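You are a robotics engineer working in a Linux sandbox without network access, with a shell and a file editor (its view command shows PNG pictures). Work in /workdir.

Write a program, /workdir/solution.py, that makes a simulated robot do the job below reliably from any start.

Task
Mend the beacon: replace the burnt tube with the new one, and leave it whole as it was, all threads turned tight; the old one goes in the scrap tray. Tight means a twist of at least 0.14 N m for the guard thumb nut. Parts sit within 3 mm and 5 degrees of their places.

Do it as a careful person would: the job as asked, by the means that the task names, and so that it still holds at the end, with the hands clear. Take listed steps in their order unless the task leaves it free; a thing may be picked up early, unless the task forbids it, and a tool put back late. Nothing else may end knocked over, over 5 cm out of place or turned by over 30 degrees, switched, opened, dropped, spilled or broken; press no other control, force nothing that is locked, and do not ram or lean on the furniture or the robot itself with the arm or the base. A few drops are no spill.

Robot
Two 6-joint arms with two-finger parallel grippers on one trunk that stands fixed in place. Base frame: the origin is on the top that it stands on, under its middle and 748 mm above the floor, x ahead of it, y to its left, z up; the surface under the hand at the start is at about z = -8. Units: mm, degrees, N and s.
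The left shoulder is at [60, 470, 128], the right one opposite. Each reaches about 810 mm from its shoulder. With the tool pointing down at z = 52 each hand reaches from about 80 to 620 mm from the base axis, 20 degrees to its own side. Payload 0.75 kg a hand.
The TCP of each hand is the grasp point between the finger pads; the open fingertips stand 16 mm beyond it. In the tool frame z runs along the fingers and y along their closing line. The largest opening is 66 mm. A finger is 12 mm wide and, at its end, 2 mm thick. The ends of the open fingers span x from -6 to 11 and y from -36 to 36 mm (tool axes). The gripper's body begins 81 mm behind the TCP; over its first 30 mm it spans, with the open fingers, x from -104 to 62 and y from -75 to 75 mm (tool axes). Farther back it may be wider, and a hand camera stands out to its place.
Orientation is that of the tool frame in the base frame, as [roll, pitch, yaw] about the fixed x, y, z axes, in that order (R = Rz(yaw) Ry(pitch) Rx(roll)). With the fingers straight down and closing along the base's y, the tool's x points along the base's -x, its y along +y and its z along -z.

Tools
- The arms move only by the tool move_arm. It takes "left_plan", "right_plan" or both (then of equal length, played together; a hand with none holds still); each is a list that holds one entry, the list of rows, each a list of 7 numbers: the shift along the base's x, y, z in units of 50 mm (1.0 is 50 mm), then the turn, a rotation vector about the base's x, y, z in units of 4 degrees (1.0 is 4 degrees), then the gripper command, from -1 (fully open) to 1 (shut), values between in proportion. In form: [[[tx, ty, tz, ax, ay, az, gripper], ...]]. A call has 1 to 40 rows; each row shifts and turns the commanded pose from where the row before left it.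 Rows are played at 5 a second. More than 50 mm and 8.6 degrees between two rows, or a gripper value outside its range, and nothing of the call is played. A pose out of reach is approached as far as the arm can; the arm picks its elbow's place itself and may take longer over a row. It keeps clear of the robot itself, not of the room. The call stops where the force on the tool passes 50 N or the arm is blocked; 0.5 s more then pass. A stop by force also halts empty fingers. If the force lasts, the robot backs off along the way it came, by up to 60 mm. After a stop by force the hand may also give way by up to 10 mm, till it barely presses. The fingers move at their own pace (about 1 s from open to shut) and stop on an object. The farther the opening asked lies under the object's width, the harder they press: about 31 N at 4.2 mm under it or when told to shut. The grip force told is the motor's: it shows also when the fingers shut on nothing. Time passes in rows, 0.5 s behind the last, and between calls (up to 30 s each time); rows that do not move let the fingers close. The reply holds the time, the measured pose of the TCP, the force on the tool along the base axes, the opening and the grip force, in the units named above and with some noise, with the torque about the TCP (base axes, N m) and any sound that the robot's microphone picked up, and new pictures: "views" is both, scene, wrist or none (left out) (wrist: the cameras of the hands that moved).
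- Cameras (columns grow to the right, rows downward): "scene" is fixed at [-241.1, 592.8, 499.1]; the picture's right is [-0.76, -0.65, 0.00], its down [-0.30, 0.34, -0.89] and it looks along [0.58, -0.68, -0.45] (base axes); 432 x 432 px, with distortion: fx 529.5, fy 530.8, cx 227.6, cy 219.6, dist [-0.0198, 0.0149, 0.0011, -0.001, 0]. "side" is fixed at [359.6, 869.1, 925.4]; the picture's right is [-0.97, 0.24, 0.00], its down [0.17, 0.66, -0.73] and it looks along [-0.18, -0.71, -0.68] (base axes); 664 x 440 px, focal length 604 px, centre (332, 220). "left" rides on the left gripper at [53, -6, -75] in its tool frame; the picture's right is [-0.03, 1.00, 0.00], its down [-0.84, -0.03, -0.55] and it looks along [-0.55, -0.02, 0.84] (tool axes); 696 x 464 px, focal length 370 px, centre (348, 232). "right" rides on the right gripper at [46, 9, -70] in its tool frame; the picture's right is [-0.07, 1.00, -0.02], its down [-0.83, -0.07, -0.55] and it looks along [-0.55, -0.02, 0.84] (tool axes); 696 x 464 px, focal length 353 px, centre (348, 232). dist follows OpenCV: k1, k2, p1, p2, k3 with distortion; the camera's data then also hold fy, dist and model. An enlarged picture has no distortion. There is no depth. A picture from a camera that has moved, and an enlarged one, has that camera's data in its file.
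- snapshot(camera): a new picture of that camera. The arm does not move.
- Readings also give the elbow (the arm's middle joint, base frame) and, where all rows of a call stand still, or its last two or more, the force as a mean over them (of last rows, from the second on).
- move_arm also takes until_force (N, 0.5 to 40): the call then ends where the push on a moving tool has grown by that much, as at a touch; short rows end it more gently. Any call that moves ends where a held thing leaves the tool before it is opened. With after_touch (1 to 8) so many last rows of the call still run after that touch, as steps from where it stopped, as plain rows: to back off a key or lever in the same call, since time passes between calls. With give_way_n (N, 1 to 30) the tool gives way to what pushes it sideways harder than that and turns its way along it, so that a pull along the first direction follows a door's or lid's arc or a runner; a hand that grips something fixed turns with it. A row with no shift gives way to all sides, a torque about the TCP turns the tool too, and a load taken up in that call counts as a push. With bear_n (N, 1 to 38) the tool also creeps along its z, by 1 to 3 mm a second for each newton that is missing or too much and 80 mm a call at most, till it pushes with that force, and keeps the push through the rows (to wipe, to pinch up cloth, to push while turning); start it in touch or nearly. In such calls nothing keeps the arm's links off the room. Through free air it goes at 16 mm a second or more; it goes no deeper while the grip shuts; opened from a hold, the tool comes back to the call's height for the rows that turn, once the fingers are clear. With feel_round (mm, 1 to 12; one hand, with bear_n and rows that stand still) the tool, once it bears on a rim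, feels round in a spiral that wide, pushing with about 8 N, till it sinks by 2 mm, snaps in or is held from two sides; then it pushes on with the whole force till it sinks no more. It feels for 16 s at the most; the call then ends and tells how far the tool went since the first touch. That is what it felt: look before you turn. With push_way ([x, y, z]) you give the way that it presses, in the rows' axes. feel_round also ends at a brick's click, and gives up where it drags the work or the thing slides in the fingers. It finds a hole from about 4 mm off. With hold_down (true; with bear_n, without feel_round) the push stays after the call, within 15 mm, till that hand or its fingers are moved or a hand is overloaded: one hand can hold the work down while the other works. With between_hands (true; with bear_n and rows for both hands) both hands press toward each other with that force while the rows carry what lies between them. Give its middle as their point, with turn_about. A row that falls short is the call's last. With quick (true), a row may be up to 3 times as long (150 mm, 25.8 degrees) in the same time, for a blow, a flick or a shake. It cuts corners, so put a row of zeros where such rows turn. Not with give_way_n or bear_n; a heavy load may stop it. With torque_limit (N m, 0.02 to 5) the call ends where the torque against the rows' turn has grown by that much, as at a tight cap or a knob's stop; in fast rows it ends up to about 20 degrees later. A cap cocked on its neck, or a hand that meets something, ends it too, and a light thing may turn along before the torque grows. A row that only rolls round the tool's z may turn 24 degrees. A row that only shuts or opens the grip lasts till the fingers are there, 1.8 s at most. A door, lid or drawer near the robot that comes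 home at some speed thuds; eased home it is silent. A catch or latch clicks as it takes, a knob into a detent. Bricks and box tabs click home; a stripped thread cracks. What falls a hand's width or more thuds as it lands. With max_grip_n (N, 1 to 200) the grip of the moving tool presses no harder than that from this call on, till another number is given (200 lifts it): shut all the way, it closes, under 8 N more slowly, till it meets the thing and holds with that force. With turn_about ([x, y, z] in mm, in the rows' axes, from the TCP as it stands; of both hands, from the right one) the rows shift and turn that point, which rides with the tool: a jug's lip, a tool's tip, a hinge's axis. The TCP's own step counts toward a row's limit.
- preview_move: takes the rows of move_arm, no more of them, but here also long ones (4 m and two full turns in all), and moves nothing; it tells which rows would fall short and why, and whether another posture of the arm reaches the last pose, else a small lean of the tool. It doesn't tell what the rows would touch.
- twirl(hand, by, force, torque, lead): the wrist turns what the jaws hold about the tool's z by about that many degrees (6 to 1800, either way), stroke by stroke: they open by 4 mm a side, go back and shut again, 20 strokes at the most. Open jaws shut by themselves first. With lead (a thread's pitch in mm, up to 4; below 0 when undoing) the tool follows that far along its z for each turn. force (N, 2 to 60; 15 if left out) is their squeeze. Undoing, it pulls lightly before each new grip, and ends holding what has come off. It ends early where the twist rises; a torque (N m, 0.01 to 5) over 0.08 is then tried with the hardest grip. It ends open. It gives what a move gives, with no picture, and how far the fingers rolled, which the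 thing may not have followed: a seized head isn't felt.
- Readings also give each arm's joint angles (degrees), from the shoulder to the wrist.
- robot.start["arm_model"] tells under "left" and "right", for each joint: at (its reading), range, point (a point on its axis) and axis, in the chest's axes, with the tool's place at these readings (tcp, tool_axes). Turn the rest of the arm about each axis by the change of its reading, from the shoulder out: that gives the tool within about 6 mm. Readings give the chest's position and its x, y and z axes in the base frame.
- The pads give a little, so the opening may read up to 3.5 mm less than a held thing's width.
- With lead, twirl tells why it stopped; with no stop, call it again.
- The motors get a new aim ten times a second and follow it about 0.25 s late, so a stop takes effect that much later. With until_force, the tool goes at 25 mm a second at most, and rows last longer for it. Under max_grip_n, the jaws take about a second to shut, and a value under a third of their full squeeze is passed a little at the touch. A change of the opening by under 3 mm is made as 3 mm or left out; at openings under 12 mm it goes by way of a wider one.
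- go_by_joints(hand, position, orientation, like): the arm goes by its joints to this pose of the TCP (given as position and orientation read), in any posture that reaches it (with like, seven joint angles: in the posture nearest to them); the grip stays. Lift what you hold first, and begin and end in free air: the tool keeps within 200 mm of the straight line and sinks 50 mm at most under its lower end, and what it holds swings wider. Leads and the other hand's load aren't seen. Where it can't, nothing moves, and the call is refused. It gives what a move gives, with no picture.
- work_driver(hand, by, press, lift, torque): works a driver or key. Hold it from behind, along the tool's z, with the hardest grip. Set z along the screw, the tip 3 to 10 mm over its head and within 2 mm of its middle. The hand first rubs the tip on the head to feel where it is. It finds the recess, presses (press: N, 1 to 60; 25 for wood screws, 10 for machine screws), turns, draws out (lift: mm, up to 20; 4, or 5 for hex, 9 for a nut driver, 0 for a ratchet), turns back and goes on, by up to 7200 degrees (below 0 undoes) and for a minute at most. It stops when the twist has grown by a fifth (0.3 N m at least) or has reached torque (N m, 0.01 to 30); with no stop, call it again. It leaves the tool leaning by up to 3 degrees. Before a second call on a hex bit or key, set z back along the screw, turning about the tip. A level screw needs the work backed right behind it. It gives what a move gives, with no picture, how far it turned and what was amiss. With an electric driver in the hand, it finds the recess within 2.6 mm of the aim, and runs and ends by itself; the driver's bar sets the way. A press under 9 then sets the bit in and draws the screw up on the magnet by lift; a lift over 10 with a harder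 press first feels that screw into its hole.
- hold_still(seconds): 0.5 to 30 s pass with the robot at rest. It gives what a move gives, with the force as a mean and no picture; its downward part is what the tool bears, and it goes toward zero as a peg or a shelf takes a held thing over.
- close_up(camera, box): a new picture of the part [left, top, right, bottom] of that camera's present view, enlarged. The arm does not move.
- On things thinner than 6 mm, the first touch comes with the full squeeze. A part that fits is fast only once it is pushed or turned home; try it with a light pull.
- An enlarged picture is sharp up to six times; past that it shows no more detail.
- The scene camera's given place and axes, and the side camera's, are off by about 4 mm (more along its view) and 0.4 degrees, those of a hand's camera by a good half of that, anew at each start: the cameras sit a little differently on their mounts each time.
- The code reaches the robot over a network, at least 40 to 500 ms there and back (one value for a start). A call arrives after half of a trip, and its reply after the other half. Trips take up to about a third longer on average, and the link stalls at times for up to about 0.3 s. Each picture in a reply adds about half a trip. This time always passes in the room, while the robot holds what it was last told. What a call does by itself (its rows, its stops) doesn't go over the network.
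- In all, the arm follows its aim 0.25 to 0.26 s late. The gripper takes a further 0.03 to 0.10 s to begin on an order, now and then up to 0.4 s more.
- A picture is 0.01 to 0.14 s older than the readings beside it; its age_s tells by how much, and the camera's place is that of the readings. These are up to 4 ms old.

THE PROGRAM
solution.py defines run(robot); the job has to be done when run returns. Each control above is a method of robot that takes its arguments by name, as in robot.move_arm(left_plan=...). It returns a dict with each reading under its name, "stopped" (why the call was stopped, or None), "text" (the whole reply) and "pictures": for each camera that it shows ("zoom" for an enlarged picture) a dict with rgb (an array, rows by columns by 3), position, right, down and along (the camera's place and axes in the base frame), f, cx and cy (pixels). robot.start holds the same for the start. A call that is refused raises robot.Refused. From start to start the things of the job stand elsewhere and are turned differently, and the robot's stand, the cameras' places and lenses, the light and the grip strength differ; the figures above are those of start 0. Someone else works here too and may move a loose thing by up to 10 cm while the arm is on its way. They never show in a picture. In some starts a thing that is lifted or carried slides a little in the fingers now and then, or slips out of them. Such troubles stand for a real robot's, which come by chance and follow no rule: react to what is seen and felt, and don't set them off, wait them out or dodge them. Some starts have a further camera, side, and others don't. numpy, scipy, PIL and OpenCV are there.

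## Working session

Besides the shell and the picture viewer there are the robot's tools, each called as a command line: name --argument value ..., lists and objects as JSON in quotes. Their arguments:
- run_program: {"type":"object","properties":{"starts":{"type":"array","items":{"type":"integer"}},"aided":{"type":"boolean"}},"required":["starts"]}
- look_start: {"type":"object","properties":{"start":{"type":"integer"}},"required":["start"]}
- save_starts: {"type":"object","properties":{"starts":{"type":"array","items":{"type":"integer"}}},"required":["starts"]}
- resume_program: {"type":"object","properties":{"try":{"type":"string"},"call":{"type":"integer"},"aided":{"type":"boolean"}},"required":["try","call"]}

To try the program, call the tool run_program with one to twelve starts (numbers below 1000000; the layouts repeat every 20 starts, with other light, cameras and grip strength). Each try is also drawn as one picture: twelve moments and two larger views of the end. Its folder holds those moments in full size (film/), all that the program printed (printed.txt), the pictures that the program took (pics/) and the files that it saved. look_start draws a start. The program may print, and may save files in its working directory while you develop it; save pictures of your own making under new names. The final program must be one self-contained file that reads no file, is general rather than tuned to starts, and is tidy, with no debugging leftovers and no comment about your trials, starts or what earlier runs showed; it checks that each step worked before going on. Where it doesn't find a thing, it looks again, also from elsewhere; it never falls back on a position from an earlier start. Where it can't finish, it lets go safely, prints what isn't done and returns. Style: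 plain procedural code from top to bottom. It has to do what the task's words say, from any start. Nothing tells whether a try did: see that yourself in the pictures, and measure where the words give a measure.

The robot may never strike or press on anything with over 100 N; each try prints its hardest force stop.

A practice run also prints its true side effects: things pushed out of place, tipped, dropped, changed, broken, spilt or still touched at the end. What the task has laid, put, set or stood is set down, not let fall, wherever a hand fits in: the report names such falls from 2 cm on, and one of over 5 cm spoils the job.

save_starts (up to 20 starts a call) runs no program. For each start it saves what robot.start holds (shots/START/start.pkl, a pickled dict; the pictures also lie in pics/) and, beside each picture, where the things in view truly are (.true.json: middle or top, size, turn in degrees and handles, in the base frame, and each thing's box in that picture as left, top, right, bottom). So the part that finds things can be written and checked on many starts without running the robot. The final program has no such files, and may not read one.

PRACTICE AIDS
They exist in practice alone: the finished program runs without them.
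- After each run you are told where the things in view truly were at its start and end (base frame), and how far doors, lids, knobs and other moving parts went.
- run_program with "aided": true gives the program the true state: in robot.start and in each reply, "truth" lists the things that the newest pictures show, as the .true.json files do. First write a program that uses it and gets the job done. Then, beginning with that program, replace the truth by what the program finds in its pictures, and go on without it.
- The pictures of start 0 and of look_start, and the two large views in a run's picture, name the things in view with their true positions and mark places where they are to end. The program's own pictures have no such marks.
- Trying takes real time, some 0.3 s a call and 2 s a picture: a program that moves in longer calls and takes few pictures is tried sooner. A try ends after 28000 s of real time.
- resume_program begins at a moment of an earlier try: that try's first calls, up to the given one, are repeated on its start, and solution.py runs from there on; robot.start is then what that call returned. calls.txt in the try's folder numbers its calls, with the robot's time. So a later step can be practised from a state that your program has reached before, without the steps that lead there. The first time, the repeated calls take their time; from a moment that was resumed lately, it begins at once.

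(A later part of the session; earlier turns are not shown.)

```bash
cd /workdir; cat src/p3* src/p4*
```

```text
# ---------------------------------------------------------------- pictures

def aim_camera(view, errors):
    """Give a view the camera's true pose."""
    p, R = corrected(view["hand"], view["read"], errors)
    view["C"] = p + R @ (view["mount"][0] + errors[9:12])
    view["R"] = R @ turn(errors[12:15]) @ view["mount"][1]
    view["fingers"] = dict(view["fingers"], p=p, R=R)
    return view


def look(hand):
    picture = call("snapshot", camera=hand)["pictures"][hand]
    p, R = read_pose(hand)
    axes = np.array([picture["right"], picture["down"], picture["along"]]).T
    view = dict(hand=hand, read=(p, R), fingers=fingers(p, R, opening(hand)),
                mount=(R.T @ (picture["position"] - p), R.T @ Rotation.from_matrix(axes).as_matrix()),
                image=cv2.GaussianBlur(picture["rgb"].astype(np.float32), (0, 0), 0.8),
                f=picture["f"], centre=np.array([picture["cx"], picture["cy"]]) - 0.5)
    return aim_camera(view, S["errors"][hand])


def project(view, points):
    seen = (points - view["C"]) @ view["R"]
    return seen[..., :2] / np.maximum(seen[..., 2:], 1e-3) * view["f"] + view["centre"]


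def at_height(view, pixel, z):
    ray = view["R"] @ np.r_[(pixel - view["centre"]) / view["f"], 1]
    return view["C"] + ray * (z - view["C"][2]) / ray[2]


def in_view(view, pixels):
    return ((pixels > 2) & (pixels < np.array(view["image"].shape[1::-1]) - 3)).all(-1)


def sample(image, pixels):
    """The image's values at any array of pixels."""
    flat = np.zeros((pixels.size // 2048 + 1, 1024, 2), np.float32)
    flat.flat[:pixels.size] = pixels.clip(-9, 9999).ravel()
    values = cv2.remap(image, flat, None, cv2.INTER_LINEAR, borderMode=cv2.BORDER_REPLICATE)
    values = values.reshape((-1,) + image.shape[2:])[:pixels.size // 2]
    return values.reshape(pixels.shape[:-1] + image.shape[2:])


def hues(view):
    """Red over green and green over blue, as logarithms."""
    return -np.diff(np.log(cv2.GaussianBlur(view["image"], (0, 0), 1) + 8))


def bare_table(view):
    """1 where the picture has the table's colour."""
    if "table" not in view:
        alike = norm(hues(view) - S["table hue"][view["hand"]]) < 0.085
        light = view["image"].mean(-1)
        alike &= light > 45
        alike &= light > 0.5 * np.median(light[alike] if alike.any() else 0)
        view["table"] = cv2.medianBlur(alike.astype(np.uint8), 5).astype(np.float32)
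    return view["table"]


def plain(view):
    """Where the picture is white or grey."""
    return norm(hues(view) - S["table hue"][view["hand"]] - [0.16, 0.14]) < 0.13


def redness(view):
    hue = hues(view) - S["table hue"][view["hand"]]
    return np.float32((hue[..., 0] > 0.6) & (hue[..., 1] < 0.6))


def blobs(mask, least):
    """The pixels of each patch in a mask, the largest first."""
    count, labels, stats, _ = cv2.connectedComponentsWithStats(mask.astype(np.uint8))
    order = sorted(range(1, count), key=lambda i: -stats[i, cv2.CC_STAT_AREA])
    return [np.argwhere(labels == i)[:, ::-1] for i in order if stats[i, cv2.CC_STAT_AREA] > least]


# ---------------------------------------------------------- fitting shapes

def hidden(t, points, camera, margin):
    """Which points a thing hides from a camera."""
    points, camera = to_local(t, points), to_local(t, camera)
    result = np.zeros(len(points), bool)
    for s in t["shape"][0]:
        if s["opaque"]:
            a = points @ s["planes"][:, :3].T + s["planes"][:, 3] - margin
            b = s["planes"] @ np.r_[camera, 1] - margin
            crossing = a / np.where(abs(a - b) < 1e-9, 1e-9, a - b)
            enters = np.where(a > b, crossing, 0).max(1, initial=0)
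            result |= enters < np.where(a <= b, crossing, 1).min(1, initial=1)
    return result


def edges(view, t, others=()):
    """The edges of a thing that a view should show."""
    solids, creases = t["shape"]
    camera, found = to_local(t, view["C"]), list(creases)
    for s in solids:
        if s["seen"]:
            ahead = unit(s["points"].mean(0) - camera)
            across = unit(np.cross(ahead, [0.6, 0.1, 0.2]))
            seen = (s["points"] - camera) @ np.array([across, np.cross(ahead, across), ahead]).T
            flat = (1000 * seen[:, :2] / np.maximum(seen[:, 2:], 1)).astype(np.float32)
            rim = cv2.convexHull(flat, clockwise=True, returnPoints=False)[:, 0]
            found.append(outline(s["points"][rim], s["step"], s["shade"]))
    E = np.vstack(found)
    E = np.c_[to_world(t, E[:, :3]), E[:, 3:6] @ t["R"].T, E[:, 6]]
    E = E[~hidden(t, E[:, :3], view["C"], -0.3)]
    for other in others:
        E = E[~hidden(other, E[:, :3], view["C"], 0.7)]
    return E


def shown(view, t, others=()):
    """The share of a thing's edges that is in the picture and clear of the fingers and of other things."""
    pixels = project(view, edges(view, t, [*others, view["fingers"]])[:, :3])
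    return in_view(view, pixels).sum() / max(len(edges(view, t)), 1)


def edge_pixels(view, E):
    pixels = project(view, E[:, :3])
    along = unit(project(view, E[:, :3] + 0.2 * E[:, 3:6]) - pixels)
    return pixels, along[:, ::-1] * [-1, 1]


def match_edges(view, E, reach):
    """For each edge point: itself, its pixel and normal, the way to the picture's edge, a weight."""
    E = E[in_view(view, project(view, E[:, :3]))]
    pixels, normals = edge_pixels(view, E)
    steps = np.arange(-reach - 1.5, reach + 1.6, 0.5)
    across = pixels[:, None] + steps[:, None] * normals[:, None]
    along = (normals[:, ::-1] * [1.5, -1.5])[:, None]
    profile = sum(sample(view["image"], across + k * along) for k in (-1, 0, 1)) / 3
    change = profile[:, 2:] - profile[:, :-2]
    slope, steps = norm(change), steps[2:-2]
    before, here, after = slope[:, :-2], slope[:, 1:-1], slope[:, 2:]
    peak = (here >= before) & (here > after) & (change[:, 1:-1].sum(-1) * E[:, 6:] <= 0)
    merit = peak * np.sqrt(np.clip(here - 3, 0, 40)) * np.exp(-(steps / reach) ** 2)
    best = np.arange(len(E)), merit.argmax(1)
    found = merit[best] > 0
    finer = 0.25 * (before - after)[best] / np.minimum((before - 2 * here + after)[best], -1e-6)
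    weights = np.clip((here[best] - 3) / 6, 0, 1) * found
    return E[:, :3], pixels, normals, steps[best[1]] + finer * found, weights


def robust_step(J, misses, weights, spread, x, sigma):
    """A least-squares step that discounts stray edges and keeps x within about sigma."""
    step = np.zeros(len(x))
    for _ in range(4):
        w = 0.3 * weights / (spread + (misses - J @ step) ** 2 / spread) ** 2
        step = np.linalg.solve(J.T @ (J * w[:, None]) + np.diag(1 / sigma ** 2),
                               J.T @ (w * misses) - x / sigma ** 2)
    return step


def moved(t, x):
    return dict(t, p=t["p"] + x[:3], R=turn(x[3:6]) @ t["R"])


def fit(views, t, sigma, others=(), reaches=(6, 4, 3, 2, 2)):
    """Shift and turn a thing, by about sigma, onto its edges. "match" is the share found."""
    sigma, x = np.maximum(sigma, 1e-3), np.zeros(6)
    for reach in reaches:
        now, rows = moved(t, x), []
        for view in views:
            E = edges(view, now, [*others, view["fingers"]])
            points, _, normals, misses, weights = match_edges(view, E, reach)
            seen = (points - view["C"]) @ view["R"]
            slope = np.c_[normals, -(normals * seen[:, :2]).sum(1) / seen[:, 2]]
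            slope = slope * view["f"] / seen[:, 2:] @ view["R"].T
            rows.append(np.c_[slope, np.radians(np.cross(points - now["p"], slope)), misses, weights])
        rows = np.vstack(rows)
        J, misses, weights = rows[:, :6], rows[:, 6], rows[:, 7]
        step = robust_step(J, misses, weights, reach / 2, x, sigma)
        x += step
    return dict(moved(t, x), match=weights @ (abs(misses - J @ step) < 1) / max(len(rows), 40))


def best_match(things):
    return max(filter(None, things), default=None, key=lambda t: t["match"])


def edge_field(view):
    """The direction of the edges round each pixel, as a doubled angle."""
    if "field" not in view:
        gx, gy = cv2.Sobel(view["image"], -1, 1, 0) / 8, cv2.Sobel(view["image"], -1, 0, 1) / 8
        xx, xy, yy = (gx * gx).sum(2), (gx * gy).sum(2), (gy * gy).sum(2)
        field = np.dstack([xx - yy, 2 * xy]) / (xx + yy + 30)[..., None]
        view["field"] = cv2.GaussianBlur(field, (0, 0), 1.5)
    return view["field"]


def search(view, guesses, span, sigma, others=(), tries=4):
    """Slide each guess over a span in x, y and z, and fit the likeliest places."""
    step = 3 * norm(guesses[0]["p"] - view["C"]) / view["f"]
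    ticks = [np.arange(-int(s / step), int(s / step) + 1) * step for s in span]
    shifts = np.stack(np.meshgrid(*ticks), -1).reshape(-1, 3)
    likely = []
    for t in guesses:
        E = edges(view, t, others)
        E = E[::max(1, len(E) // 90)]
        nx, ny = edge_pixels(view, E)[1].T
        pixels = project(view, E[:, :3] + shifts[:, None])
        agreement = (sample(edge_field(view), pixels) * np.c_[nx * nx - ny * ny, 2 * nx * ny]).sum(-1)
        score = (agreement * in_view(view, pixels)).sum(1) / max(len(E), 1)
        for _ in range(tries):
            best = shifts[score.argmax()]
            likely.append((score.max(), dict(t, p=t["p"] + best)))
            score[norm(shifts - best) < 2.5 * step] = -1
    likely.sort(key=lambda pair: -pair[0])
    return best_match(fit([view], t, sigma, others) for _, t in likely[:tries])


def spun(t, angles):
    return [dict(t, R=yawed(angle) @ t["R"]) for angle in angles]


def raised(t, by):
    return dict(t, p=t["p"] + UP * by)


# --------------------------------------------------- the table and its map

CELL = 5
GRID = np.stack(np.meshgrid(np.arange(-200, 700, CELL), np.arange(-650, 700, CELL), 0.0,
                            indexing="ij"), -1)[:, :, 0]
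HOME = {"left": np.array([330.0, 380, 330]), "right": np.array([310.0, -330, 330])}


def table_height():
    return S["level"] - BASE_HEIGHT * S["size"]


def cells(points):
    index = np.round((points[..., :2] - GRID[0, 0, :2]) / CELL).astype(int)
    return np.clip(index, 0, np.array(GRID.shape[:2]) - 1)


def body(t):
    return to_world(t, np.vstack([s["points"] for s in t["shape"][0]]))


def footprint(points):
    """The cells under a convex body."""
    rim = cv2.convexHull(cells(points)[:, ::-1].astype(np.int32))
    return cv2.fillConvexPoly(np.zeros(GRID.shape[:2], np.uint8), rim, 1) > 0


def distance_from(mask):
    return ndimage.distance_transform_edt(~mask) * CELL


def slope_leaflet(heights, table):
    """The leaflet is a wide board that leans back from a straight foot; bare table may show beneath it."""
    foot = ndimage.binary_opening(heights > 0, np.ones((12, 1))) & np.roll(S["top"], 1, 0) & (GRID[..., 0] > 100)
    inner = GRID[foot & (distance_from(~table) > 20)]
    lines = [(abs((inner @ yawed(yaw))[:, 0] - x).clip(0, 12).sum(), yaw, x)
             for yaw in range(-40, 41) for x in range(100, 700, 4)]
    _, yaw, x = min(lines)
    depth, along, _ = np.moveaxis(GRID @ yawed(yaw) - [x, 0, 0], -1, 0)
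    ends = np.sort(along[foot & (abs(depth) < 15)])
    ends = max(np.split(ends, np.flatnonzero(np.diff(ends) > 110) + 1), key=len)
    if len(ends) * CELL > 180:
        board = (depth > -15) & (depth < 210) & (along > ends[0] - 10) & (along < ends[-1] + 10)
        heights[board] = np.maximum(0, 8 + 1.6 * depth[board])


def carve(views):
    """Map the heights of all that is not known by name: what hides the bare table is solid."""
    heights = np.full(GRID.shape[:2], 300.0)
    for view in views:
        for z in range(288, -1, -12):
            pixels = project(view, GRID + UP * (table_height() + z))
            empty = in_view(view, pixels) & (sample(bare_table(view), pixels) > 0.9)
            heights[empty] = np.minimum(heights[empty], z)
    heights = ndimage.median_filter(heights, 3)
    for t in S["things"].values():
        heights[distance_from(footprint(body(t))) < 18] = 0
    patches = ndimage.label(ndimage.binary_opening(heights == 0, iterations=2))[0]
    S["top"] = patches == patches[tuple(cells(S["base"]["p"]))]
    table = footprint(GRID[S["top"]])
    heights[~table & (GRID[..., 0] > 200)] = 600  # walls
    slope_leaflet(heights, table)
    heights[(GRID[..., 0] < 30) & (abs(GRID[..., 1]) < 350)] = 0  # round the mast there is only air
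    S["fixed"] = heights


def height_map(but=()):
    """How high things stand over the table, leaving out those named."""
    heights = S["fixed"].copy()
    x, y = GRID[..., 0], GRID[..., 1]
    heights[np.hypot(x, y) < 60] = 110  # the mast's foot
    heights[(x < 25) & (abs(y) < 30)] = 600  # and its pole
    for name, t in S["things"].items():
        for s in t["shape"][0] if name not in but else ():
            points = to_world(t, s["points"])
            under = footprint(points)
            heights[under] = np.maximum(heights[under], points[:, 2].max() - table_height())
    return heights


def hand_points(p, R, width):
    """Points all over the hand, but for its fingertips."""
    tip, middle, root = finger_sections(width)
    finger = np.vstack([*np.linspace(tip, middle, 7)[1:], root])
    return p + np.vstack([finger, finger * [1, -1, 1], HAND_POINTS]) @ R.T


def crowding(heights, p, R, width):
    """0 where the hand has room to spare, growing as it comes near things or into them."""
    points = hand_points(p, R, width)
    total = 0
    for spread, weight in ((0, 1), (8, 0.3), (18, 0.05)):
        near = (points + hoop(spread, 0, count=6)[:, None]).reshape(-1, 3)
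        depth = heights[tuple(cells(near).T)] + table_height() + 5 - near[:, 2]
        total += weight * np.clip(depth.max(), 0, 20)
    return total


def hardship(hand, heights, p, R, width=66):
    return strain(hand, p, R) + crowding(heights, p, R, width)


def facing(target, R, distance, aside=0):
    """Where the TCP has to be for its camera to show a target clear of the fingers."""
    return target - R @ (CAMERA + distance * unit(np.array([-0.36, aside, 0.93])))


def survey(shift=0):
    """Look over the whole table from above with both hands."""
    for hand in HANDS:
        p, R = pose(hand)
        move(hand, [p[0] - 20, p[1], 330], R)
    views = []
    for hand, side in zip(HANDS, (1, -1)):
        for x, y, lean in ((320, 200, 10), (210, 110, 10), (90, 100, 0), (90, 170, 22), (220, 240, 15)):
            move(hand, [x, side * (y + shift), 330], down(180, -lean), 45)
            views.append(look(hand))
        move(hand, HOME[hand], down(180), 45)
        views.append(look(hand))
        seen = np.vstack([hues(v)[v["image"].mean(-1) > 60] for v in views if v["hand"] == hand])
        counts = ndimage.gaussian_filter(np.histogram2d(*seen.T, 100, [[-1, 1], [-1, 1]])[0], 1)
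        common = np.argwhere((counts == ndimage.maximum_filter(counts, 7)) & (counts > 0.2 * counts.max()))
        S["table hue"][hand] = min(common, key=sum) / 50 - 0.99  # the bluest common colour
    return views


# ------------------------------------------------------------- calibration

def whole_beacon(p, R):
    return dict(thing("base", p, R), shape=assembly(S["fitted"]))


def sight_beacon(views):
    """Find the whole beacon by its amber dome; give the views that agree on it, each with its fit."""
    found = []
    for view in views:
        hue = hues(view)
        amber = ndimage.binary_closing((hue[..., 0] > 0.3) & (hue[..., 1] > 0.7), iterations=4)
        for blob in blobs(amber, 400)[:3]:
            guess = whole_beacon(at_height(view, blob.mean(0), 75) - UP * 45, np.eye(3))
            t = search(view, spun(guess, range(-180, 0, 9)), [20, 20, 0], [9, 9, 15, 3, 3, 5],
                       [view["fingers"]])
            if t["match"] > 0.5 and shown(view, t) > 0.4:
                found.append((view, t))
    if not found:
        return []
    best = max(found, key=lambda pair: pair[1]["match"] * shown(*pair))[1]
    found = [(view, t if t["R"][:, 0] @ best["R"][:, 0] > 0 else dict(t, R=t["R"] @ yawed(180)))
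             for view, t in found]
    return [(view, t) for view, t in found
            if norm(t["p"] - best["p"]) < 90 and t["R"][:, 0] @ best["R"][:, 0] > 0.97]


def calibrate(sightings):
    """Find both arms' errors, and the beacon's place and size, from views of it and of the fingers."""
    def unpack(x):
        base = dict(whole_beacon(x[30:33], yawed(x[33])), size=1 + x[34])
        return dict(left=x[:15], right=x[15:30]), base

    def misses(x, pairs):
        errors, base = unpack(x)
        result = []
        for view, on_base, points, targets, normals, _ in pairs:
            aim_camera(view, errors[view["hand"]])
            pixels = project(view, to_world(base if on_base else view["fingers"], points))
            result.append(((targets - pixels) * normals).sum(1))
        return np.concatenate(result)

    arm_sigma = [1.5, 1.5, 1.5, 3, 3, 3, 1, 1, 1, 2.2, 2.2, 2.2, 0.2, 0.2, 0.2]
    sigma = np.array(arm_sigma * 2 + [1e4, 1e4, 1e4, 1e4, 0.03])
    x = np.r_[np.zeros(30), sightings[-1][1]["p"], heading(sightings[-1][1]["R"][:, 0]), 0]
    fits = [(view, True, dict(t)) for view, t in sightings]
    for view in S["finger views"]:
        fits.append((view, False, fit([dict(view, fingers=NOTHING)], view["fingers"], [3, 3, 3, 0, 0, 0],
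                                      reaches=(14, 10, 6, 4, 3, 2))))
    for reach, spreads in ((3, (50, 10, 3, 1)), (3, (1, 1)), (2, (0.7, 0.7))):
        pairs = []
        for view, on_base, t in fits:
            E = edges(view, t, [view["fingers"]] * on_base)
            points, pixels, normals, way, weights = match_edges(view, E, reach)
            pairs.append((view, on_base, to_local(t, points), pixels + normals * way[:, None], normals, weights))
        weights = np.concatenate([pair[-1] for pair in pairs])
        for spread in spreads:
            now = misses(x, pairs)
            J = np.array([now - misses(x + nudge, pairs) for nudge in np.eye(len(x)) / 1000]).T * 1000
            x += robust_step(J, now, weights * max(spread, 1) ** 2, spread, x, sigma)
        left = misses(x, pairs)
        errors, base = unpack(x)
        fits = [(view, on_base, base if on_base else view["fingers"]) for view, on_base, _ in fits]
    S.update(errors=errors, size=base["size"], base=base, level=base["p"][2])
    S["things"]["base"] = base
    return np.mean(abs(left[weights > 0]) < 1)


def close_sightings(hand, count):
    """See the beacon from near by, in postures as unlike one another as there is room for."""
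    heights, target = height_map(), S["base"]["p"] + UP * 20
    home = heading(SHOULDER[hand] - target)
    turns = [leaning(lean, home + side) @ down(yaw) for lean in (0, 15, 30, 45)
             for side in (-60, -30, 0, 30, 60) for yaw in home + np.arange(-100, 101, 25)]
    poses = [(facing(target, R, distance), R) for R in turns for distance in (215, 270)]
    poses = [(p, R) for p, R in poses if p[2] > target[2] + 125 and hardship(hand, heights, p, R) == 0]
    postures = np.array([joints_for(hand, *pair) for pair in poses]).reshape(-1, 6) * [1, 2, 2, 1.5, 1.5, 0.6]
    chosen = [postures[:, 1].argmax()] if poses else []
    while 0 < len(chosen) < count:
        chosen.append(norm(postures[:, None] - postures[chosen]).min(1).argmax())
    sightings = []
    for i in sorted(set(chosen), key=lambda i: postures[i, 5]):
        if not sightings:
            move(hand, (poses[i][0] + HOME[hand] * [1, 1, 1.3]) / 2, down(180), 45)
        move(hand, *poses[i], 40)
        view = look(hand)
        t = search(view, [S["base"]], [20, 20, 0], [9, 9, 9, 3, 3, 3], [view["fingers"]])
        sightings.append((view, t))
    move(hand, (pose(hand)[0] + HOME[hand] * [1, 1, 1.3]) / 2, down(180), 45)
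    move(hand, HOME[hand], down(180), 45)
    return [(view, t) for view, t in sightings if t["match"] > 0.45]


def take_bearings():
    """Survey the table, calibrate the arms on the beacon and give the views."""
    views = survey()
    sightings = sight_beacon(views)
    if not sightings:
        views += survey(60)
        sightings = sight_beacon(views)
    if not sightings:
        raise RuntimeError("the beacon was not found")
    S["finger views"] = views[2::3]
    calibrate(sightings)
    carve([aim_camera(view, S["errors"][view["hand"]]) for view in views])
    sightings = [(view, S["base"]) for view, _ in sightings]
    S["main"] = min(HANDS, key=lambda hand: norm(SHOULDER[hand] - S["base"]["p"]))
    for hand in HANDS:
        closer = close_sightings(hand, 6 if hand == S["main"] else 4)
        sightings += closer
        views += [view for view, _ in closer]
    if calibrate(sightings) < 0.6:
        raise RuntimeError("the views of the beacon do not agree")
    arrow = [sum(sample(view["image"], project(view, to_world(S["base"], [0, y, 0]))).sum()
                 for view, _ in sightings) for y in (-43.5, 43.5)]
    if arrow[1] > arrow[0]:  # the base's -y is the side with the white arrow
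        S["base"]["R"] = S["base"]["R"] @ yawed(180)
    return [aim_camera(view, S["errors"][view["hand"]]) for view in views]
```

```bash
cd /workdir; cat src/p5* | head -c 29000
```

```text
# ------------------------------------------------------------ holding parts

# For each part: the fingertips' height on it, its width there, the squeeze.
GRIPS = {"guard": (79.5, 22.7, 25), "dome": (46, 54.3, 15), "lens": (36, 46.3, 15),
         "ring": (4, 40.3, 15), "nut": (6, 20.7, 20), "tube": (7, 23.7, 20)}


def holds(hand, kind):
    return -4.5 < opening(hand) - GRIPS[kind][1] * S["size"] < 2.5


def gap_for(kind):
    return min(66, GRIPS[kind][1] * S["size"] + (9 if kind == "nut" else 14))


def waist_of(t):
    """The point of a part that comes between the pads."""
    return UP * (GRIPS[t["kind"]][0] + 5)


def carried(hand):
    """The thing in a hand, where it is now."""
    (p, R), t = pose(hand), S["held"][hand]
    return dict(t, p=p + R @ t["p"], R=R @ t["R"])


def note_hold(hand, t, hand_pose=None):
    p, R = hand_pose or pose(hand)
    S["held"][hand] = dict(t, p=R.T @ (t["p"] - p), R=R.T @ t["R"])


def begin_hold(hand, name, t, hand_pose=None):
    """The fingers have taken a round thing and brought its axis into the plane between them."""
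    S["things"].pop(name, None)
    note_hold(hand, dict(t, name=name), hand_pose)
    t = S["held"][hand]
    axis, waist = t["R"][:, 2], waist_of(t)
    gripped = to_world(t, waist) * [1, 0, 1]
    t["R"] = turn(np.degrees(np.cross(axis, unit(axis * [1, 0, 1])))) @ t["R"]
    t["p"] = t["p"] + gripped - to_world(t, waist)


def watch_hold(hand):
    """Break off if the fingers have lost their part, and note where that was."""
    if hand in S["held"] and opening(hand) < 0.6 * GRIPS[S["held"][hand]["kind"]][1]:
        t = carried(hand)
        del S["held"][hand]
        S["things"][t["name"]] = resting(t["kind"], t["p"])[0][0]
        raise Slipped


def measure_hold(hand, view, keyed=False):
    """See how the part lies in the fingers now; keyed: also where its stripe is."""
    t = carried(hand)
    swivel = 3 * (t["kind"] == "guard")
    seen = fit([view], t, [2, 2, 2, 0.5, 0.5, swivel])
    if seen["match"] < 0.8:
        waist, R = to_world(t, waist_of(t)), pose(hand)[1]
        tips = [turn(R[:, 1] * angle) for angle in range(-12, 13, 4)]
        guesses = [dict(t, p=waist + tip @ (t["p"] - waist), R=tip @ t["R"]) for tip in tips]
        slid = search(view, guesses, [5, 5, 6], [2, 2, 2, 2, 2, swivel], [view["fingers"]], 8)
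        seen = slid if slid["match"] > seen["match"] + 0.15 else seen
    if seen["match"] > 0.35:
        note_hold(hand, keyed and by_stripe(view, seen) or seen)


def pose_to_put(hand, goal):
    """The hand's pose that brings what it holds to a goal."""
    R = goal["R"] @ S["held"][hand]["R"].T
    return goal["p"] - R @ S["held"][hand]["p"], R


def levels_along(hand, heights, route):
    """How high the TCP has to be, point by point along a route of poses, to clear what is below."""
    points = np.vstack([hand_points(0, np.eye(3), opening(hand)), TIP])
    if hand in S["held"]:
        points = np.vstack([points, body(S["held"][hand])])
    corners, levels = [np.r_[p, joints_for(hand, p, R)] for p, R in route], []
    for stop in np.linspace(corners[:-1], corners[1:], 24 // (len(route) - 1)).reshape(-1, 9):
        around = points @ chain(hand, stop[3:])[1].T
        levels.append((heights[tuple(cells(stop[:3] + around).T)] - around[:, 2]).max() + table_height() + 10)
    return np.array(levels)


def plan_route(hand, p, R):
    """The stages of a way to a pose: no higher than it takes, and round what is too tall."""
    heights, highest = ndimage.maximum_filter(height_map(), 5), table_height() + 240
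    start = pose(hand)
    halfway = chain(hand, (joints(hand) + joints_for(hand, p, R)) / 2)[1]
    best = (np.inf, None, None)
    for aside in (0, 60, -60, 130, -130):
        corner = (start[0] + p) / 2 + unit(np.cross(p - start[0], UP)) * aside, halfway
        route = [start, corner, (p, R)] if aside else [start, (p, R)]
        cost = 2 + strain(hand, *corner) if aside else 0
        if cost < best[0]:
            levels = levels_along(hand, heights, route)
            best = min(best, (cost + (levels > highest).sum(), route, levels), key=lambda way: way[0])
    level = max(min(start[0][2], p[2]), min(best[2].max(), highest))
    stages = [(np.r_[at[:2], level], turned) for at, turned in best[1]]
    return stages[int(level < start[0][2] + 3):len(stages) - (level < p[2] + 3)] + [(p, R)]


def pose_to_take(t):
    """The hand's pose on an upright part, with the camera on the part's -y side."""
    R = t["R"] @ down(-90)
    return to_world(t, UP * GRIPS[t["kind"]][0]) - R @ TIP, R


def travel(hand, p, R):
    """Go to a pose. On meeting something, go back and try once more, slowly and from higher up."""
    step = 12 if crowding(S["fixed"], p, R, opening(hand)) > 10 else 30
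    for _ in range(2):
        for stage in plan_route(hand, p, R):
            before = pose(hand)
            stopped = move(hand, *stage, step)
            if "left the tool" in stopped:
                stopped = move(hand, *stage, step)
            if collided(stopped):
                break
            mend_aim(hand, lead_of(hand))
        else:
            return
        step = 10
        move(hand, *before, step)
        rise(hand, 50)
    raise RuntimeError("an arm met something on its way")


def go_home(hand):
    if norm(pose(hand)[0] - HOME[hand]) > 30:
        travel(hand, HOME[hand], down(180))


def take_turn(hand, width):
    """Clear the table's middle for one hand, and open it."""
    go_home("right" if hand == "left" else "left")
    if S["width"][hand] != width:
        grip(hand, width)


def close_on(hand, name, t, p, R):
    """Go down to a thing and grip it; tell whether the fingers have it."""
    above = (pose(hand)[0] - p) @ UP
    settle(hand, p + UP * above, R, 2, 3)
    lower(hand, p + UP * 8, R, 12)
    short = lower(hand, p, R)
    if short < 5:
        settle(hand, p + UP * short, R, 1.2, 3)
        grip(hand, 0, GRIPS[t["kind"]][2])
        if holds(hand, t["kind"]):
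            begin_hold(hand, name, t)
            return True
    let_go(hand, t)
    return False


def let_go(hand, t):
    """Open the fingers round a thing and rise clear of it."""
    S["held"].pop(hand, None)
    ease(hand)
    grip(hand, gap_for(t["kind"]))
    p, R = pose(hand)
    move(hand, p + UP * 12, R, 6)
    move(hand, np.r_[p[:2], body(t)[:, 2].max() + 45], R)


def free_room(heights, top):
    """For each cell: its distance from all that a part of some height has to keep off, and how hemmed in it is."""
    brink = distance_from(~S["top"] & (GRID[..., 0] < 30)) < 40
    room = distance_from((heights > 0) | brink | (S["ceiling"] < top + 15))
    by_tall = 110 - distance_from(height_map(but=S["things"]) > 100)
    return room, by_tall.clip(0) + 0.6 * (GRID[..., 0] - 300).clip(0)


def parking_place(hand):
    """A clear place for the part in a hand, near the beacon and out of the hands' way."""
    heights, kind = height_map(), S["held"][hand]["kind"]
    top = body(thing(kind, np.zeros(3), np.eye(3)))[:, 2].max()
    by_tube = norm(GRID - S["things"].get("new tube", S["base"])["p"]) < 0.7 * top
    room, hemmed = free_room(heights + by_tube, top)
    spare = room - GRIPS[kind][1] / 2 - 30 * (kind == "guard")
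    cost = norm(GRID - S["base"]["p"]) - 4 * np.minimum(spare, 35) + 1e4 * (spare < 12) + 1.5 * hemmed
    cost += 0.5 * abs(norm((GRID - SHOULDER[hand])[..., :2]) - 370)
    best = (np.inf, None)
    for i in np.argsort(cost[::3, ::3], axis=None)[:250]:
        place, spent = GRID[::3, ::3].reshape(-1, 3)[i] + UP * table_height(), cost[::3, ::3].flat[i]
        for yaw in (0, 30, -30, 60, -60, 90, -90) if spent < best[0] else ():
            t = thing(kind, place, yawed(heading(carried(hand)["R"][:, 0]) + yaw))
            p, R = pose_to_put(hand, t)
            trouble = hardship(hand, heights, p, R, gap_for(kind)) + strain(hand, p + UP * 70, R)
            trouble += max(0, 15 - room[tuple(cells(body(t)).T)].min())
            best = min(best, (spent + 50 * trouble + 0.3 * abs(yaw), t), key=lambda pair: pair[0])
    return best[1]


def set_down(hand, goal):
    """Stand what the hand holds on the table."""
    p, R = pose_to_put(hand, goal)
    travel(hand, p + UP * 22, R)
    measure_hold(hand, look(hand))
    p, R = pose_to_put(hand, goal)
    lower(hand, p + UP * 6, R, 8)
    lower(hand, p - UP * 2, R, 2.5)
    t = carried(hand)
    S["things"][t["name"]] = dict(goal, p=np.r_[t["p"][:2], goal["p"][2]])
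    let_go(hand, t)


# ------------------------------------------------------------ finding things

# How a part can rest on the table: its tilt and the height of its origin.
RESTS = {"tube": ((0, 11.3), (103, 20.1), (37, 12)), "guard": ((0, 0), (112.7, 49.4), (102, 38.6)),
         "dome": ((0, 0), (95.7, 33.2)), "lens": ((0, 0), (90, 23.15)), "ring": ((0, 0), (87, 19.6)),
         "nut": ((0, 0), (90, 10.35))}
LEAST_MATCH = {**dict.fromkeys(RESTS, 0.55), "tube": 0.5, "lens": 0.45}


def set_fitted(parts):
    S["fitted"] = parts
    S["base"] = S["things"]["base"] = dict(S["base"], shape=assembly(parts))


def follow_base(view, others=(), span=15):
    """Bring the base's place up to date; tell whether the view shows it."""
    others = [*others, *map(carried, S["held"])]
    sigma = [3, 3, 0.7 if view["hand"] == S["main"] else 3, 0, 0, 3]
    guess = dict(S["base"], p=np.r_[S["base"]["p"][:2], S["level"]])
    t = fit([view], guess, sigma, others)
    if t["match"] < 0.7:
        turns = 6 * np.arange(-(span // 9), span // 9 + 1)
        elsewhere = search(view, spun(guess, turns), [span, span, 0], sigma, others)
        t = elsewhere if elsewhere["match"] > t["match"] + 0.1 else t
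    block, rest = dict(t, shape=([BLOCK], [])), dict(t, shape=(t["shape"][0][1:], []))
    rim = fit([view], block, [1, 1, 3, 0, 0, 1], [rest, *others], (5, 3, 2, 2))
    seen = t["match"] > 0.5 or t["match"] > 0.3 and t["match"] + rim["match"] > 1.05
    if seen:
        S["base"] = S["things"]["base"] = t
    return seen


def outlooks(hand, target, distance, aside=0):
    """Poses that show a target, the easiest first."""
    heights, home = height_map(), heading(SHOULDER[hand] - target)
    found = []
    for yaw in (0, 60, -60, 120, -120):
        turns = [leaning(lean, home) @ down(home + yaw) for lean in (0, 15, -15, 30, 45)]
        poses = [(facing(target, R, distance + more, aside), R) for more in (0, 50) for R in turns]
        costs = [strain(hand, p, R) + crowding(heights, p - UP * 10, R, 66) for p, R in poses]
        found.append((min(costs), poses[np.argmin(costs)]))
    found.sort(key=lambda pair: pair[0])
    return [outlook for cost, outlook in found if cost < found[0][0] + 3]


def find_base(hand):
    for outlook in outlooks(hand, S["base"]["p"], 340):
        travel(hand, *outlook)
        if follow_base(look(hand), span=120):
            return
    raise RuntimeError("the beacon's base was not found")


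def approach_base(hand, p, R, top=0):
    """See where the beacon is now and hover clear above it, over a pose on it; give the view."""
    before = S["base"]
    hanging = pose(hand)[0][2] - body(carried(hand))[:, 2].min() if hand in S["held"] else 16
    over = np.r_[p[:2], max(body(before)[:, 2].max(), top) + hanging + 16]
    sideways, _, ahead = (np.r_[p[:2], before["p"][2]] - over) @ R - CAMERA
    for _ in range(3):
        heights, (at, facing_R) = height_map(), along_with(before, S["base"], over, R)
        places = [at + facing_R[:, 0] * max(0, sideways + 0.36 * ahead) * share for share in (1, 0.5, 0)]
        travel(hand, min(places, key=lambda place: hardship(hand, heights, place, facing_R)), facing_R)
        view = look(hand)
        if follow_base(view):
            move(hand, *along_with(before, S["base"], over, R), 20)
            return view
        find_base(hand)
    raise RuntimeError("the beacon's base was not found")


def sight_on_beacon(hand, kind, x, grasp):
    """The part as it is seen in its seat or caught above it, or None."""
    take_turn(hand, gap_for(kind))
    view = approach_base(hand, *grasp(seated(kind, x)), body(seated(kind, x))[:, 2].max())
    t = seated(kind, x)
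    sigma = [1.5, 1.5, 1.5, 1, 1, 2 * (kind == "guard")]
    for height in [0, 3, 6] if kind == "nut" else [0]:
        seen = fit([view], raised(t, height), sigma)
        if seen["match"] > 0.6:
            return seen
    guesses = [raised(t, height) for height in np.arange(0, CATCHES[kind][0][0] + 3, 3)]
    seen = search(view, guesses, [6, 6, 0], [2, 2, 3, 3, 3, sigma[5]])
    return seen if seen["match"] > 0.5 else None


def resting(kind, place, over=0):
    """For each way in which a part can rest on the table, or at a height over it: guesses of it round a place."""
    ways = []
    for angle, height in RESTS[kind]:
        t = thing(kind, np.r_[place[:2], table_height() + (over + height) * S["size"]], turn([angle, 0, 0]))
        guesses = spun(t, range(0, 360, 15) if angle else range(0, 180, 10) if kind == "guard" else [0])
        ways.append([dict(u, p=u["p"] - (body(u).mean(0) - u["p"]) * [0.7, 0.7, 0]) for u in guesses])
    return ways


def search_rests(view, kind, place, span, over=0):
    """The best fit of a part that rests in any way near a place."""
    fits = [search(view, guesses, [span, span, 0], sigma_for(guesses[0])) for guesses in resting(kind, place, over)]
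    return max(fits, key=lambda t: t["match"] * shown(view, t) ** 0.25)


def sigma_for(t):
    return [4, 4, 1.5, 3, 3, 8] if tilt(t["R"]) > 5 else [4, 4, 1.5, 0.3, 0.3, 8 * (t["kind"] == "guard")]


def table_round(view, place, radius):
    """The share of a circle that shows the bare table."""
    return sample(bare_table(view), project(view, place + hoop(radius, 0))).mean()


def sight_tube(views):
    """The new tube: a small white thing on the bare table. Or None."""
    found = []
    for view in views:
        table, light = bare_table(view), view["image"].mean(-1)
        white = plain(view) & (light > 0.9 * (light * table).sum() / (table.sum() + 1))
        for blob in blobs(ndimage.binary_opening(white, iterations=2), 60):
            place = at_height(view, blob.mean(0), table_height() + 18)
            pixel = norm(place - view["C"]) / view["f"]
            alone = table_round(view, place, 45)
            if len(blob) * pixel ** 2 < 3500 and alone > 0.45 and pixel < 2:
                t = search_rests(view, "tube", place, 20)
                found.append(dict(t, merit=t["match"] * shown(view, t) * alone ** 0.5))
    return max(found, default=None,
               key=lambda t: sum(u["merit"] ** 4 for u in found if norm(u["p"] - t["p"]) < 20) + t["merit"])


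def sight_tray(views, near=None):
    """The rectangle that covers the most red and the least bare table; "match" tells how well."""
    red, clear = np.zeros((2,) + GRID.shape[:2], np.float32)
    for view in views:
        pixels = project(view, GRID + UP * (table_height() + 22))
        red += in_view(view, pixels) * sample(redness(view), pixels)
        clear += in_view(view, pixels) * sample(bare_table(view), pixels)
    evidence = (red - clear) / np.maximum(red + clear, 1)
    allowed = GRID[..., 0] > 0 if near is None else norm(GRID - near) < 200
    offsets, trays = GRID[:41, :41] - GRID[20, 20], []
    for yaw in range(0, 180, 10):
        inside = np.float32((abs(offsets @ yawed(yaw)) <= [72, 56, 1]).all(-1))
        score = allowed * cv2.filter2D(evidence, -1, cv2.blur(inside, (3, 3)), borderType=cv2.BORDER_CONSTANT)
        place = GRID.reshape(-1, 3)[score.argmax()] + UP * table_height()
        trays.append(dict(thing("tray", place, yawed(yaw)), size=1, match=score.max() / inside.sum()))
    return best_match(trays)


def see(view, t):
    """The thing as the view shows it near its last place, or None."""
    others = [u for u in S["things"].values() if norm(u["p"] - t["p"]) > 40]
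    turns = (0, -15, 15) if sigma_for(t)[5] else (0,)
    seen = search(view, spun(t, turns), [15, 15, 0], sigma_for(t), others)
    return seen if seen["match"] > LEAST_MATCH[t["kind"]] and shown(view, seen, others) > 0.3 else None


def scour(view, name, radius):
    """The likeliest sighting of a loose part within a radius of its last place, or None."""
    t, found = S["things"][name], []
    others = [u for key, u in S["things"].items() if key not in (name, "tray")]
    heights = height_map(but=[name, "tray"])
    to_open_table = distance_from(heights == 0)
    steps = 60 * np.arange(-round(radius / 60), round(radius / 60) + 1)
    middle = np.r_[(0.3 * t["p"] + 0.7 * body(t).mean(0))[:2], table_height()]
    for place in middle + box(steps, steps, (0,)):
        near = norm(place - middle) < radius + 30 and norm(place - view["C"]) < 520
        if not (near and to_open_table[tuple(cells(place))] < 55 and in_view(view, project(view, place))):
            continue
        on_base = (abs(to_local(S["base"], place)[:2]) < [110, 80]).all()
        for over in (0, BASE_HEIGHT)[:1 + on_base]:
            u = search_rests(view, t["kind"], place, 32, over)
            foot = np.r_[body(u).mean(0)[:2], table_height()]
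            free = (abs(heights[tuple(cells(foot))] - over) < 4 if over else to_open_table[tuple(cells(foot))] < 12
                    and table_round(view, foot, norm((body(u) - foot)[:, :2]).max() + 15) > 0.3)
            if free and u["match"] > LEAST_MATCH[t["kind"]] and shown(view, u, others) > 0.5:
                found.append(u)
    return max(found, default=None, key=lambda u: u["match"] * shown(view, u, others) ** 0.5)


def look_closely(hand, name):
    """A loose part as it is seen from near by, or None. A weak sighting counts once a second view agrees."""
    t, weak = S["things"][name], []
    for outlook in outlooks(hand, body(t).mean(0), 250 if t["kind"] == "guard" else 200)[:3]:
        travel(hand, *outlook)
        view = look(hand)
        seen = best_match([see(view, t), scour(view, name, 0)])
        if seen and (seen["match"] > 0.7 or any(norm(body(seen).mean(0) - middle) < 4 for middle in weak)):
            return seen
        if not seen and not weak:
            break
        weak += [body(seen).mean(0)] if seen else []
    return None


def find(hand, name):
    """Look for a loose part where it was, then round there, then all over the table."""
    last = S["things"][name]
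    take_turn(hand, 66)
    seen = look_closely(hand, name)
    for outlook in outlooks(hand, last["p"], 330)[:3] + [None]:
        if seen:
            break
        travel(hand, *outlook or (HOME[hand], down(180)))
        views = [look(hand)] if outlook else survey()
        hints = filter(None, [scour(view, name, 150 if outlook else 600) for view in views])
        for hint in sorted(hints, key=lambda t: -t["match"])[:5]:
            S["things"][name] = hint
            seen = seen or look_closely(hand, name)
        S["things"][name] = last
    if not seen:
        raise RuntimeError(f"the {name} was not found")
    S["things"][name] = seen
    return seen


# -------------------------------------------------------- standing parts up

def side_grip(t, skew, camera, sideways=0):
    """The hand's pose aslant on a part. skew: between the fingers and its axis; sideways: about its axis."""
    top = heading(t["R"][:, 2])
    R = turn(t["R"][:, 2] * sideways) @ leaning(tilt(t["R"]) - skew, top) @ down(top + camera)
    along = waist_of(t) + UP * 0.2 * max(0, skew - 77 + 8 * (camera == 0))
    return to_world(t, along) - R @ (TIP - [0, 0, 3.5]), R


def side_grips(name, hands):
    """Ways to take a part aslant, the best first: cost, hand, pose. The first hand is preferred."""
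    t, heights, ways = S["things"][name], height_map(but=[name]), []
    tall, upright = waist_of(t)[2] > 30, tilt(t["R"]) < 10
    for skew in (45, 55, 70, 80, 90) if tilt(t["R"]) > 60 else (0, 17, 35):
        for camera in (180, 0):
            cannot_stand = skew > (55 if camera else 45) + 15 * tall
            for sideways in range(0, 360, 30) if upright else (0, 20, -20):
                p, R = side_grip(t, skew, camera, sideways)
                failures = sum(norm(p - at) < 20 and norm(turn_vector(R @ turned.T)) < 18 for at, turned in S["failed"])
                awkward = 1.5 * cannot_stand + abs(tilt(t["R"]) - skew) / 100 + 1.5 * abs(R[2, 1]) + 0.3 * (camera == 0)
                for hand in hands:
                    cost = hardship(hand, heights, p, R, gap_for(t["kind"])) + strain(hand, p + UP * 50, R)
                    ways.append((cost + awkward + failures ** 2 + 0.3 * (hand != hands[0]), hand, p, R))
    return sorted(ways, key=lambda way: way[0])


def pick_up(name, hands):
    """Lift a part with a slanting grip; give the hand that has it, or None."""
    t = S["things"][name]
    _, hand, p, R = side_grips(name, hands)[0]
    take_turn(hand, gap_for(t["kind"]))
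    travel(hand, p + UP * (33 + GRIPS[t["kind"]][1] / 2), R)
    view = look(hand)
    seen = see(view, t) or fit([view], t, sigma_for(t))
    if seen["match"] < 0.35 or not close_on(hand, name, seen, p + to_world(seen, waist_of(t))
                                            - to_world(t, waist_of(t)), R):
        S["failed"].append((p, R))
        return None
    rise(hand, 25, 10)
    measure_hold(hand, look(hand))
    return hand


def standing_place(hand, user):
    """Where and how a hand can stand its part for the hand that will use it, or else lay it ready for that."""
    heights, held = height_map(), S["held"][hand]
    kind, back = held["kind"], -held["R"][2]  # towards the wrist, in the part's frame
    room, hemmed = free_room(heights, 65)
    room -= norm(to_local(held, body(held))[:, :2]).max()
    cost = 0.3 * norm(GRID - S["base"]["p"]) - 4 * np.minimum(room, 50) + 1e4 * (room < 15) + hemmed
    for arm in {hand, user}:
        cost += (norm((GRID - SHOULDER[arm])[..., :2]) - 370) ** 2 / 120
    best = (np.inf, None)
    for angle, height in RESTS[kind][:2]:
        possible = angle or back[2] > 0.51 - waist_of(held)[2] / 200
        for i in np.argsort(cost[::4, ::4], axis=None)[:100] if possible else ():
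            place = GRID[::4, ::4].reshape(-1, 3)[i] + UP * (table_height() + height * S["size"])
            spent = cost[::4, ::4].flat[i] + 50 * strain(user, place + UP * 90, down(180)) + angle
            for towards in range(0, 360, 20) if spent < best[0] else ():
                t = thing(kind, place, leaning(-angle, towards) @ yawed(towards - heading(back)))
                uses = [(hand, *pose_to_put(hand, t))] + [(user, *side_grip(t, 55, 180))] * (angle > 0)
                trouble = sum(strain(arm, p, R) + strain(arm, p + UP * 60, R) for arm, p, R in uses)
                if spent + 50 * trouble < best[0]:
                    trouble += sum(crowding(heights, p, R, gap_for(kind)) for _, p, R in uses)
                    swing = abs(joints_for(*uses[0]) - joints(hand))[3:].sum()
                    best = min(best, (spent + 50 * trouble + 0.1 * swing, t), key=lambda pair: pair[0])
    return best[1]


def put_aside(hand):
    upright = S["held"][hand]["kind"] != "tube" and S["held"][hand]["R"][2, 2] < -0.95
    set_down(hand, parking_place(hand) if upright else standing_place(hand, hand))


def hemmed_in(hand, name):
    """Tell whether a standing part is much easier to take aslant, or with the other hand, than from above."""
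    t, heights = S["things"][name], height_map(but=[name])
    effort = min(hardship(hand, heights, *pose_to_take(u), gap_for(t["kind"])) for u in spun(t, range(0, 360, 15)))
    return effort > 4 and side_grips(name, HANDS)[0][0] < effort - 3


def stand_up(user, name):
    """Find a loose part and have it stand where a hand can take it from above."""
    hands = sorted(HANDS, key=lambda hand: hand != user)
    for _ in range(10):
        upright = tilt(S["things"][name]["R"]) < 10
        t = find(user if upright else side_grips(name, hands)[0][1], name)
        if tilt(t["R"]) < 10 and not hemmed_in(user, name):
            return t
        try:
            hand = pick_up(name, hands)
            if hand:
                set_down(hand, standing_place(hand, user))
        except Slipped:
            continue
    raise RuntimeError(f"the {name} could not be stood up")


# ------------------------------------------------ taking off and putting on

# The heights over its seat at which a part can catch on its way down, and at which it is past that.
CATCHES = {"guard": [(68, 50), (16.7, 0)], "dome": [(60, 45), (3.9, 0)], "lens": [(50, 40), (18, 0)],
           "ring": [(47, 38), (16, 0)], "nut": [(14.5, 6.6)], "tube": [(11.3, 7)]}


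def take(hand, name, grasp):
    """Pick up a standing part, turning the hand about it if that gives more room; tell whether that worked."""
    t, heights = S["things"][name], height_map(but=[name])
    kind, keyed = t["kind"], t["kind"] in ("tube", "guard")
    if t["p"][2] < S["level"] - 10 and hemmed_in(hand, name):
        return False
    take_turn(hand, gap_for(kind))

    def effort(yaw):
        poses = [grasp(*spun(t, [yaw]))] + [grasp(*spun(raised(seated(kind), 20), [yaw]))] * keyed
        return sum(hardship(hand, heights, p, R, gap_for(kind)) for p, R in poses) + abs(yaw) / 30

    yaw = min(range(-180, 180, 15), key=effort)
    p, R = grasp(*spun(t, [yaw]))
    travel(hand, np.r_[p[:2], body(t)[:, 2].max() + 36], R)
    seen = see(look(hand), t)
    if not seen:
        return False
    turned, = spun(seen, [yaw])
    if not close_on(hand, name, seen if keyed else turned, *grasp(turned)):
        return False
    rise(hand, 25, 10)
    return True


def unwedge(hand, name):
    """A part that came off inside the one over it stays on the table when that is set aside."""
    outer = COVERS[COVERS.index(name) + 1]
    t = find(hand, outer)
    if take(hand, outer, pose_to_take):
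        S["things"][name] = thing(name, t["p"], t["R"])
        set_down(hand, parking_place(hand))


def lift_off(hand, name, t):
    """Grip a part on the beacon and lift it clear, centred so as not to drag the next; tell whether that worked."""
    p, R = pose_to_take(dict(t, R=S["base"]["R"]))
    if not close_on(hand, name, t, p, R):
        if "match" not in t and name != "guard":  # it was neither seen nor felt
            unwedge(hand, name)
        return False
    set_fitted([part for part in S["fitted"] if part[0] != name])
    p = p + np.clip(0.7 * (S["base"]["p"] - t["p"]), -2, 2) * [1, 1, 0]
    lower(hand, p + UP * 20, R, 7, UP)
    lower(hand, p + UP * (CATCHES[name][0][0] + 12) * S["size"], R, 20, UP)
    return True


def take_off(hand, name, x=0, grasp=pose_to_take, loosen=lift_off):
    """Take a part off the beacon and park it; if it falls on the way, pick it up again."""
    kind = name.split()[-1]
    for _ in range(6):
        try:
            t = sight_on_beacon(hand, kind, x, grasp)
            if not t and name in S["things"]:
                set_fitted([part for part in S["fitted"] if part != (kind, x)])
                stand_up(hand, name)
                taken = take(hand, name, grasp)
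            else:
                taken = loosen(hand, name, t or seated(kind, x))
            if taken:
                set_down(hand, parking_place(hand))
                S["things"][name] = see(look(hand), S["things"][name]) or find(hand, name)
                return
        except Slipped:
            grip(hand, gap_for(kind))
            rise(hand, 30)
    raise RuntimeError(f"the {name} did not come off")


def line_up(hand, kind, height, x, aside):
    """Bring a part down to just over a height above its seat; give the pose that seats it."""
    p, R = pose_to_put(hand, seated(kind, x))
    move(hand, p + UP * (height + (28 if kind == "nut" else 10)), R, 15)  # a nut would hide its stud
    view = look(hand)
    measure_hold(hand, view, kind == "tube")
    follow_base(view, span=6)
    p, R = pose_to_put(hand, seated(kind, x))
    p = p + aside
    for attempt in range(8):  # joints at rest move in jerks, so a miss is mended by coming down anew
        move(hand, *by_wrist(hand, p + UP * (height + 10), R), 12)
        lower(hand, p + UP * (height + 2.5), R, 2.5)
        askew = turn_vector(R @ pose(hand)[1].T) * [0.3, 0.3, 1 if kind == "guard" else 0.1]
        if max(norm(miss(hand, p, R)[:2]), norm(askew)) < 0.55 + 0.05 * attempt + 0.8 * (height > 30):
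            break
    return p, R


def sink(hand, p, R, height):
    """Lower a part to a height above its seat; tell whether it is then seen to be about there."""
    if lower(hand, p + UP * (height - 2), R, 2.5) > 5 and S["held"][hand]["kind"] == "nut":
        play(hand, [row(hand)] * 2, bear_n=3, feel_round=4, push_way=[0, 0, -1])
        mend_aim(hand, S["play"][hand].mean(0))
    measure_hold(hand, look(hand))
    t = carried(hand)
    return t["p"][2] < seated(t["kind"])["p"][2] + height + 2.2 and norm(miss(hand, p, R)[:2]) < 8


def seat(hand, kind, x):
    """Lower the part in the hand onto the beacon, past all that it could catch on."""
    approach_base(hand, *pose_to_put(hand, seated(kind, x)))
    S["heard"] =
```

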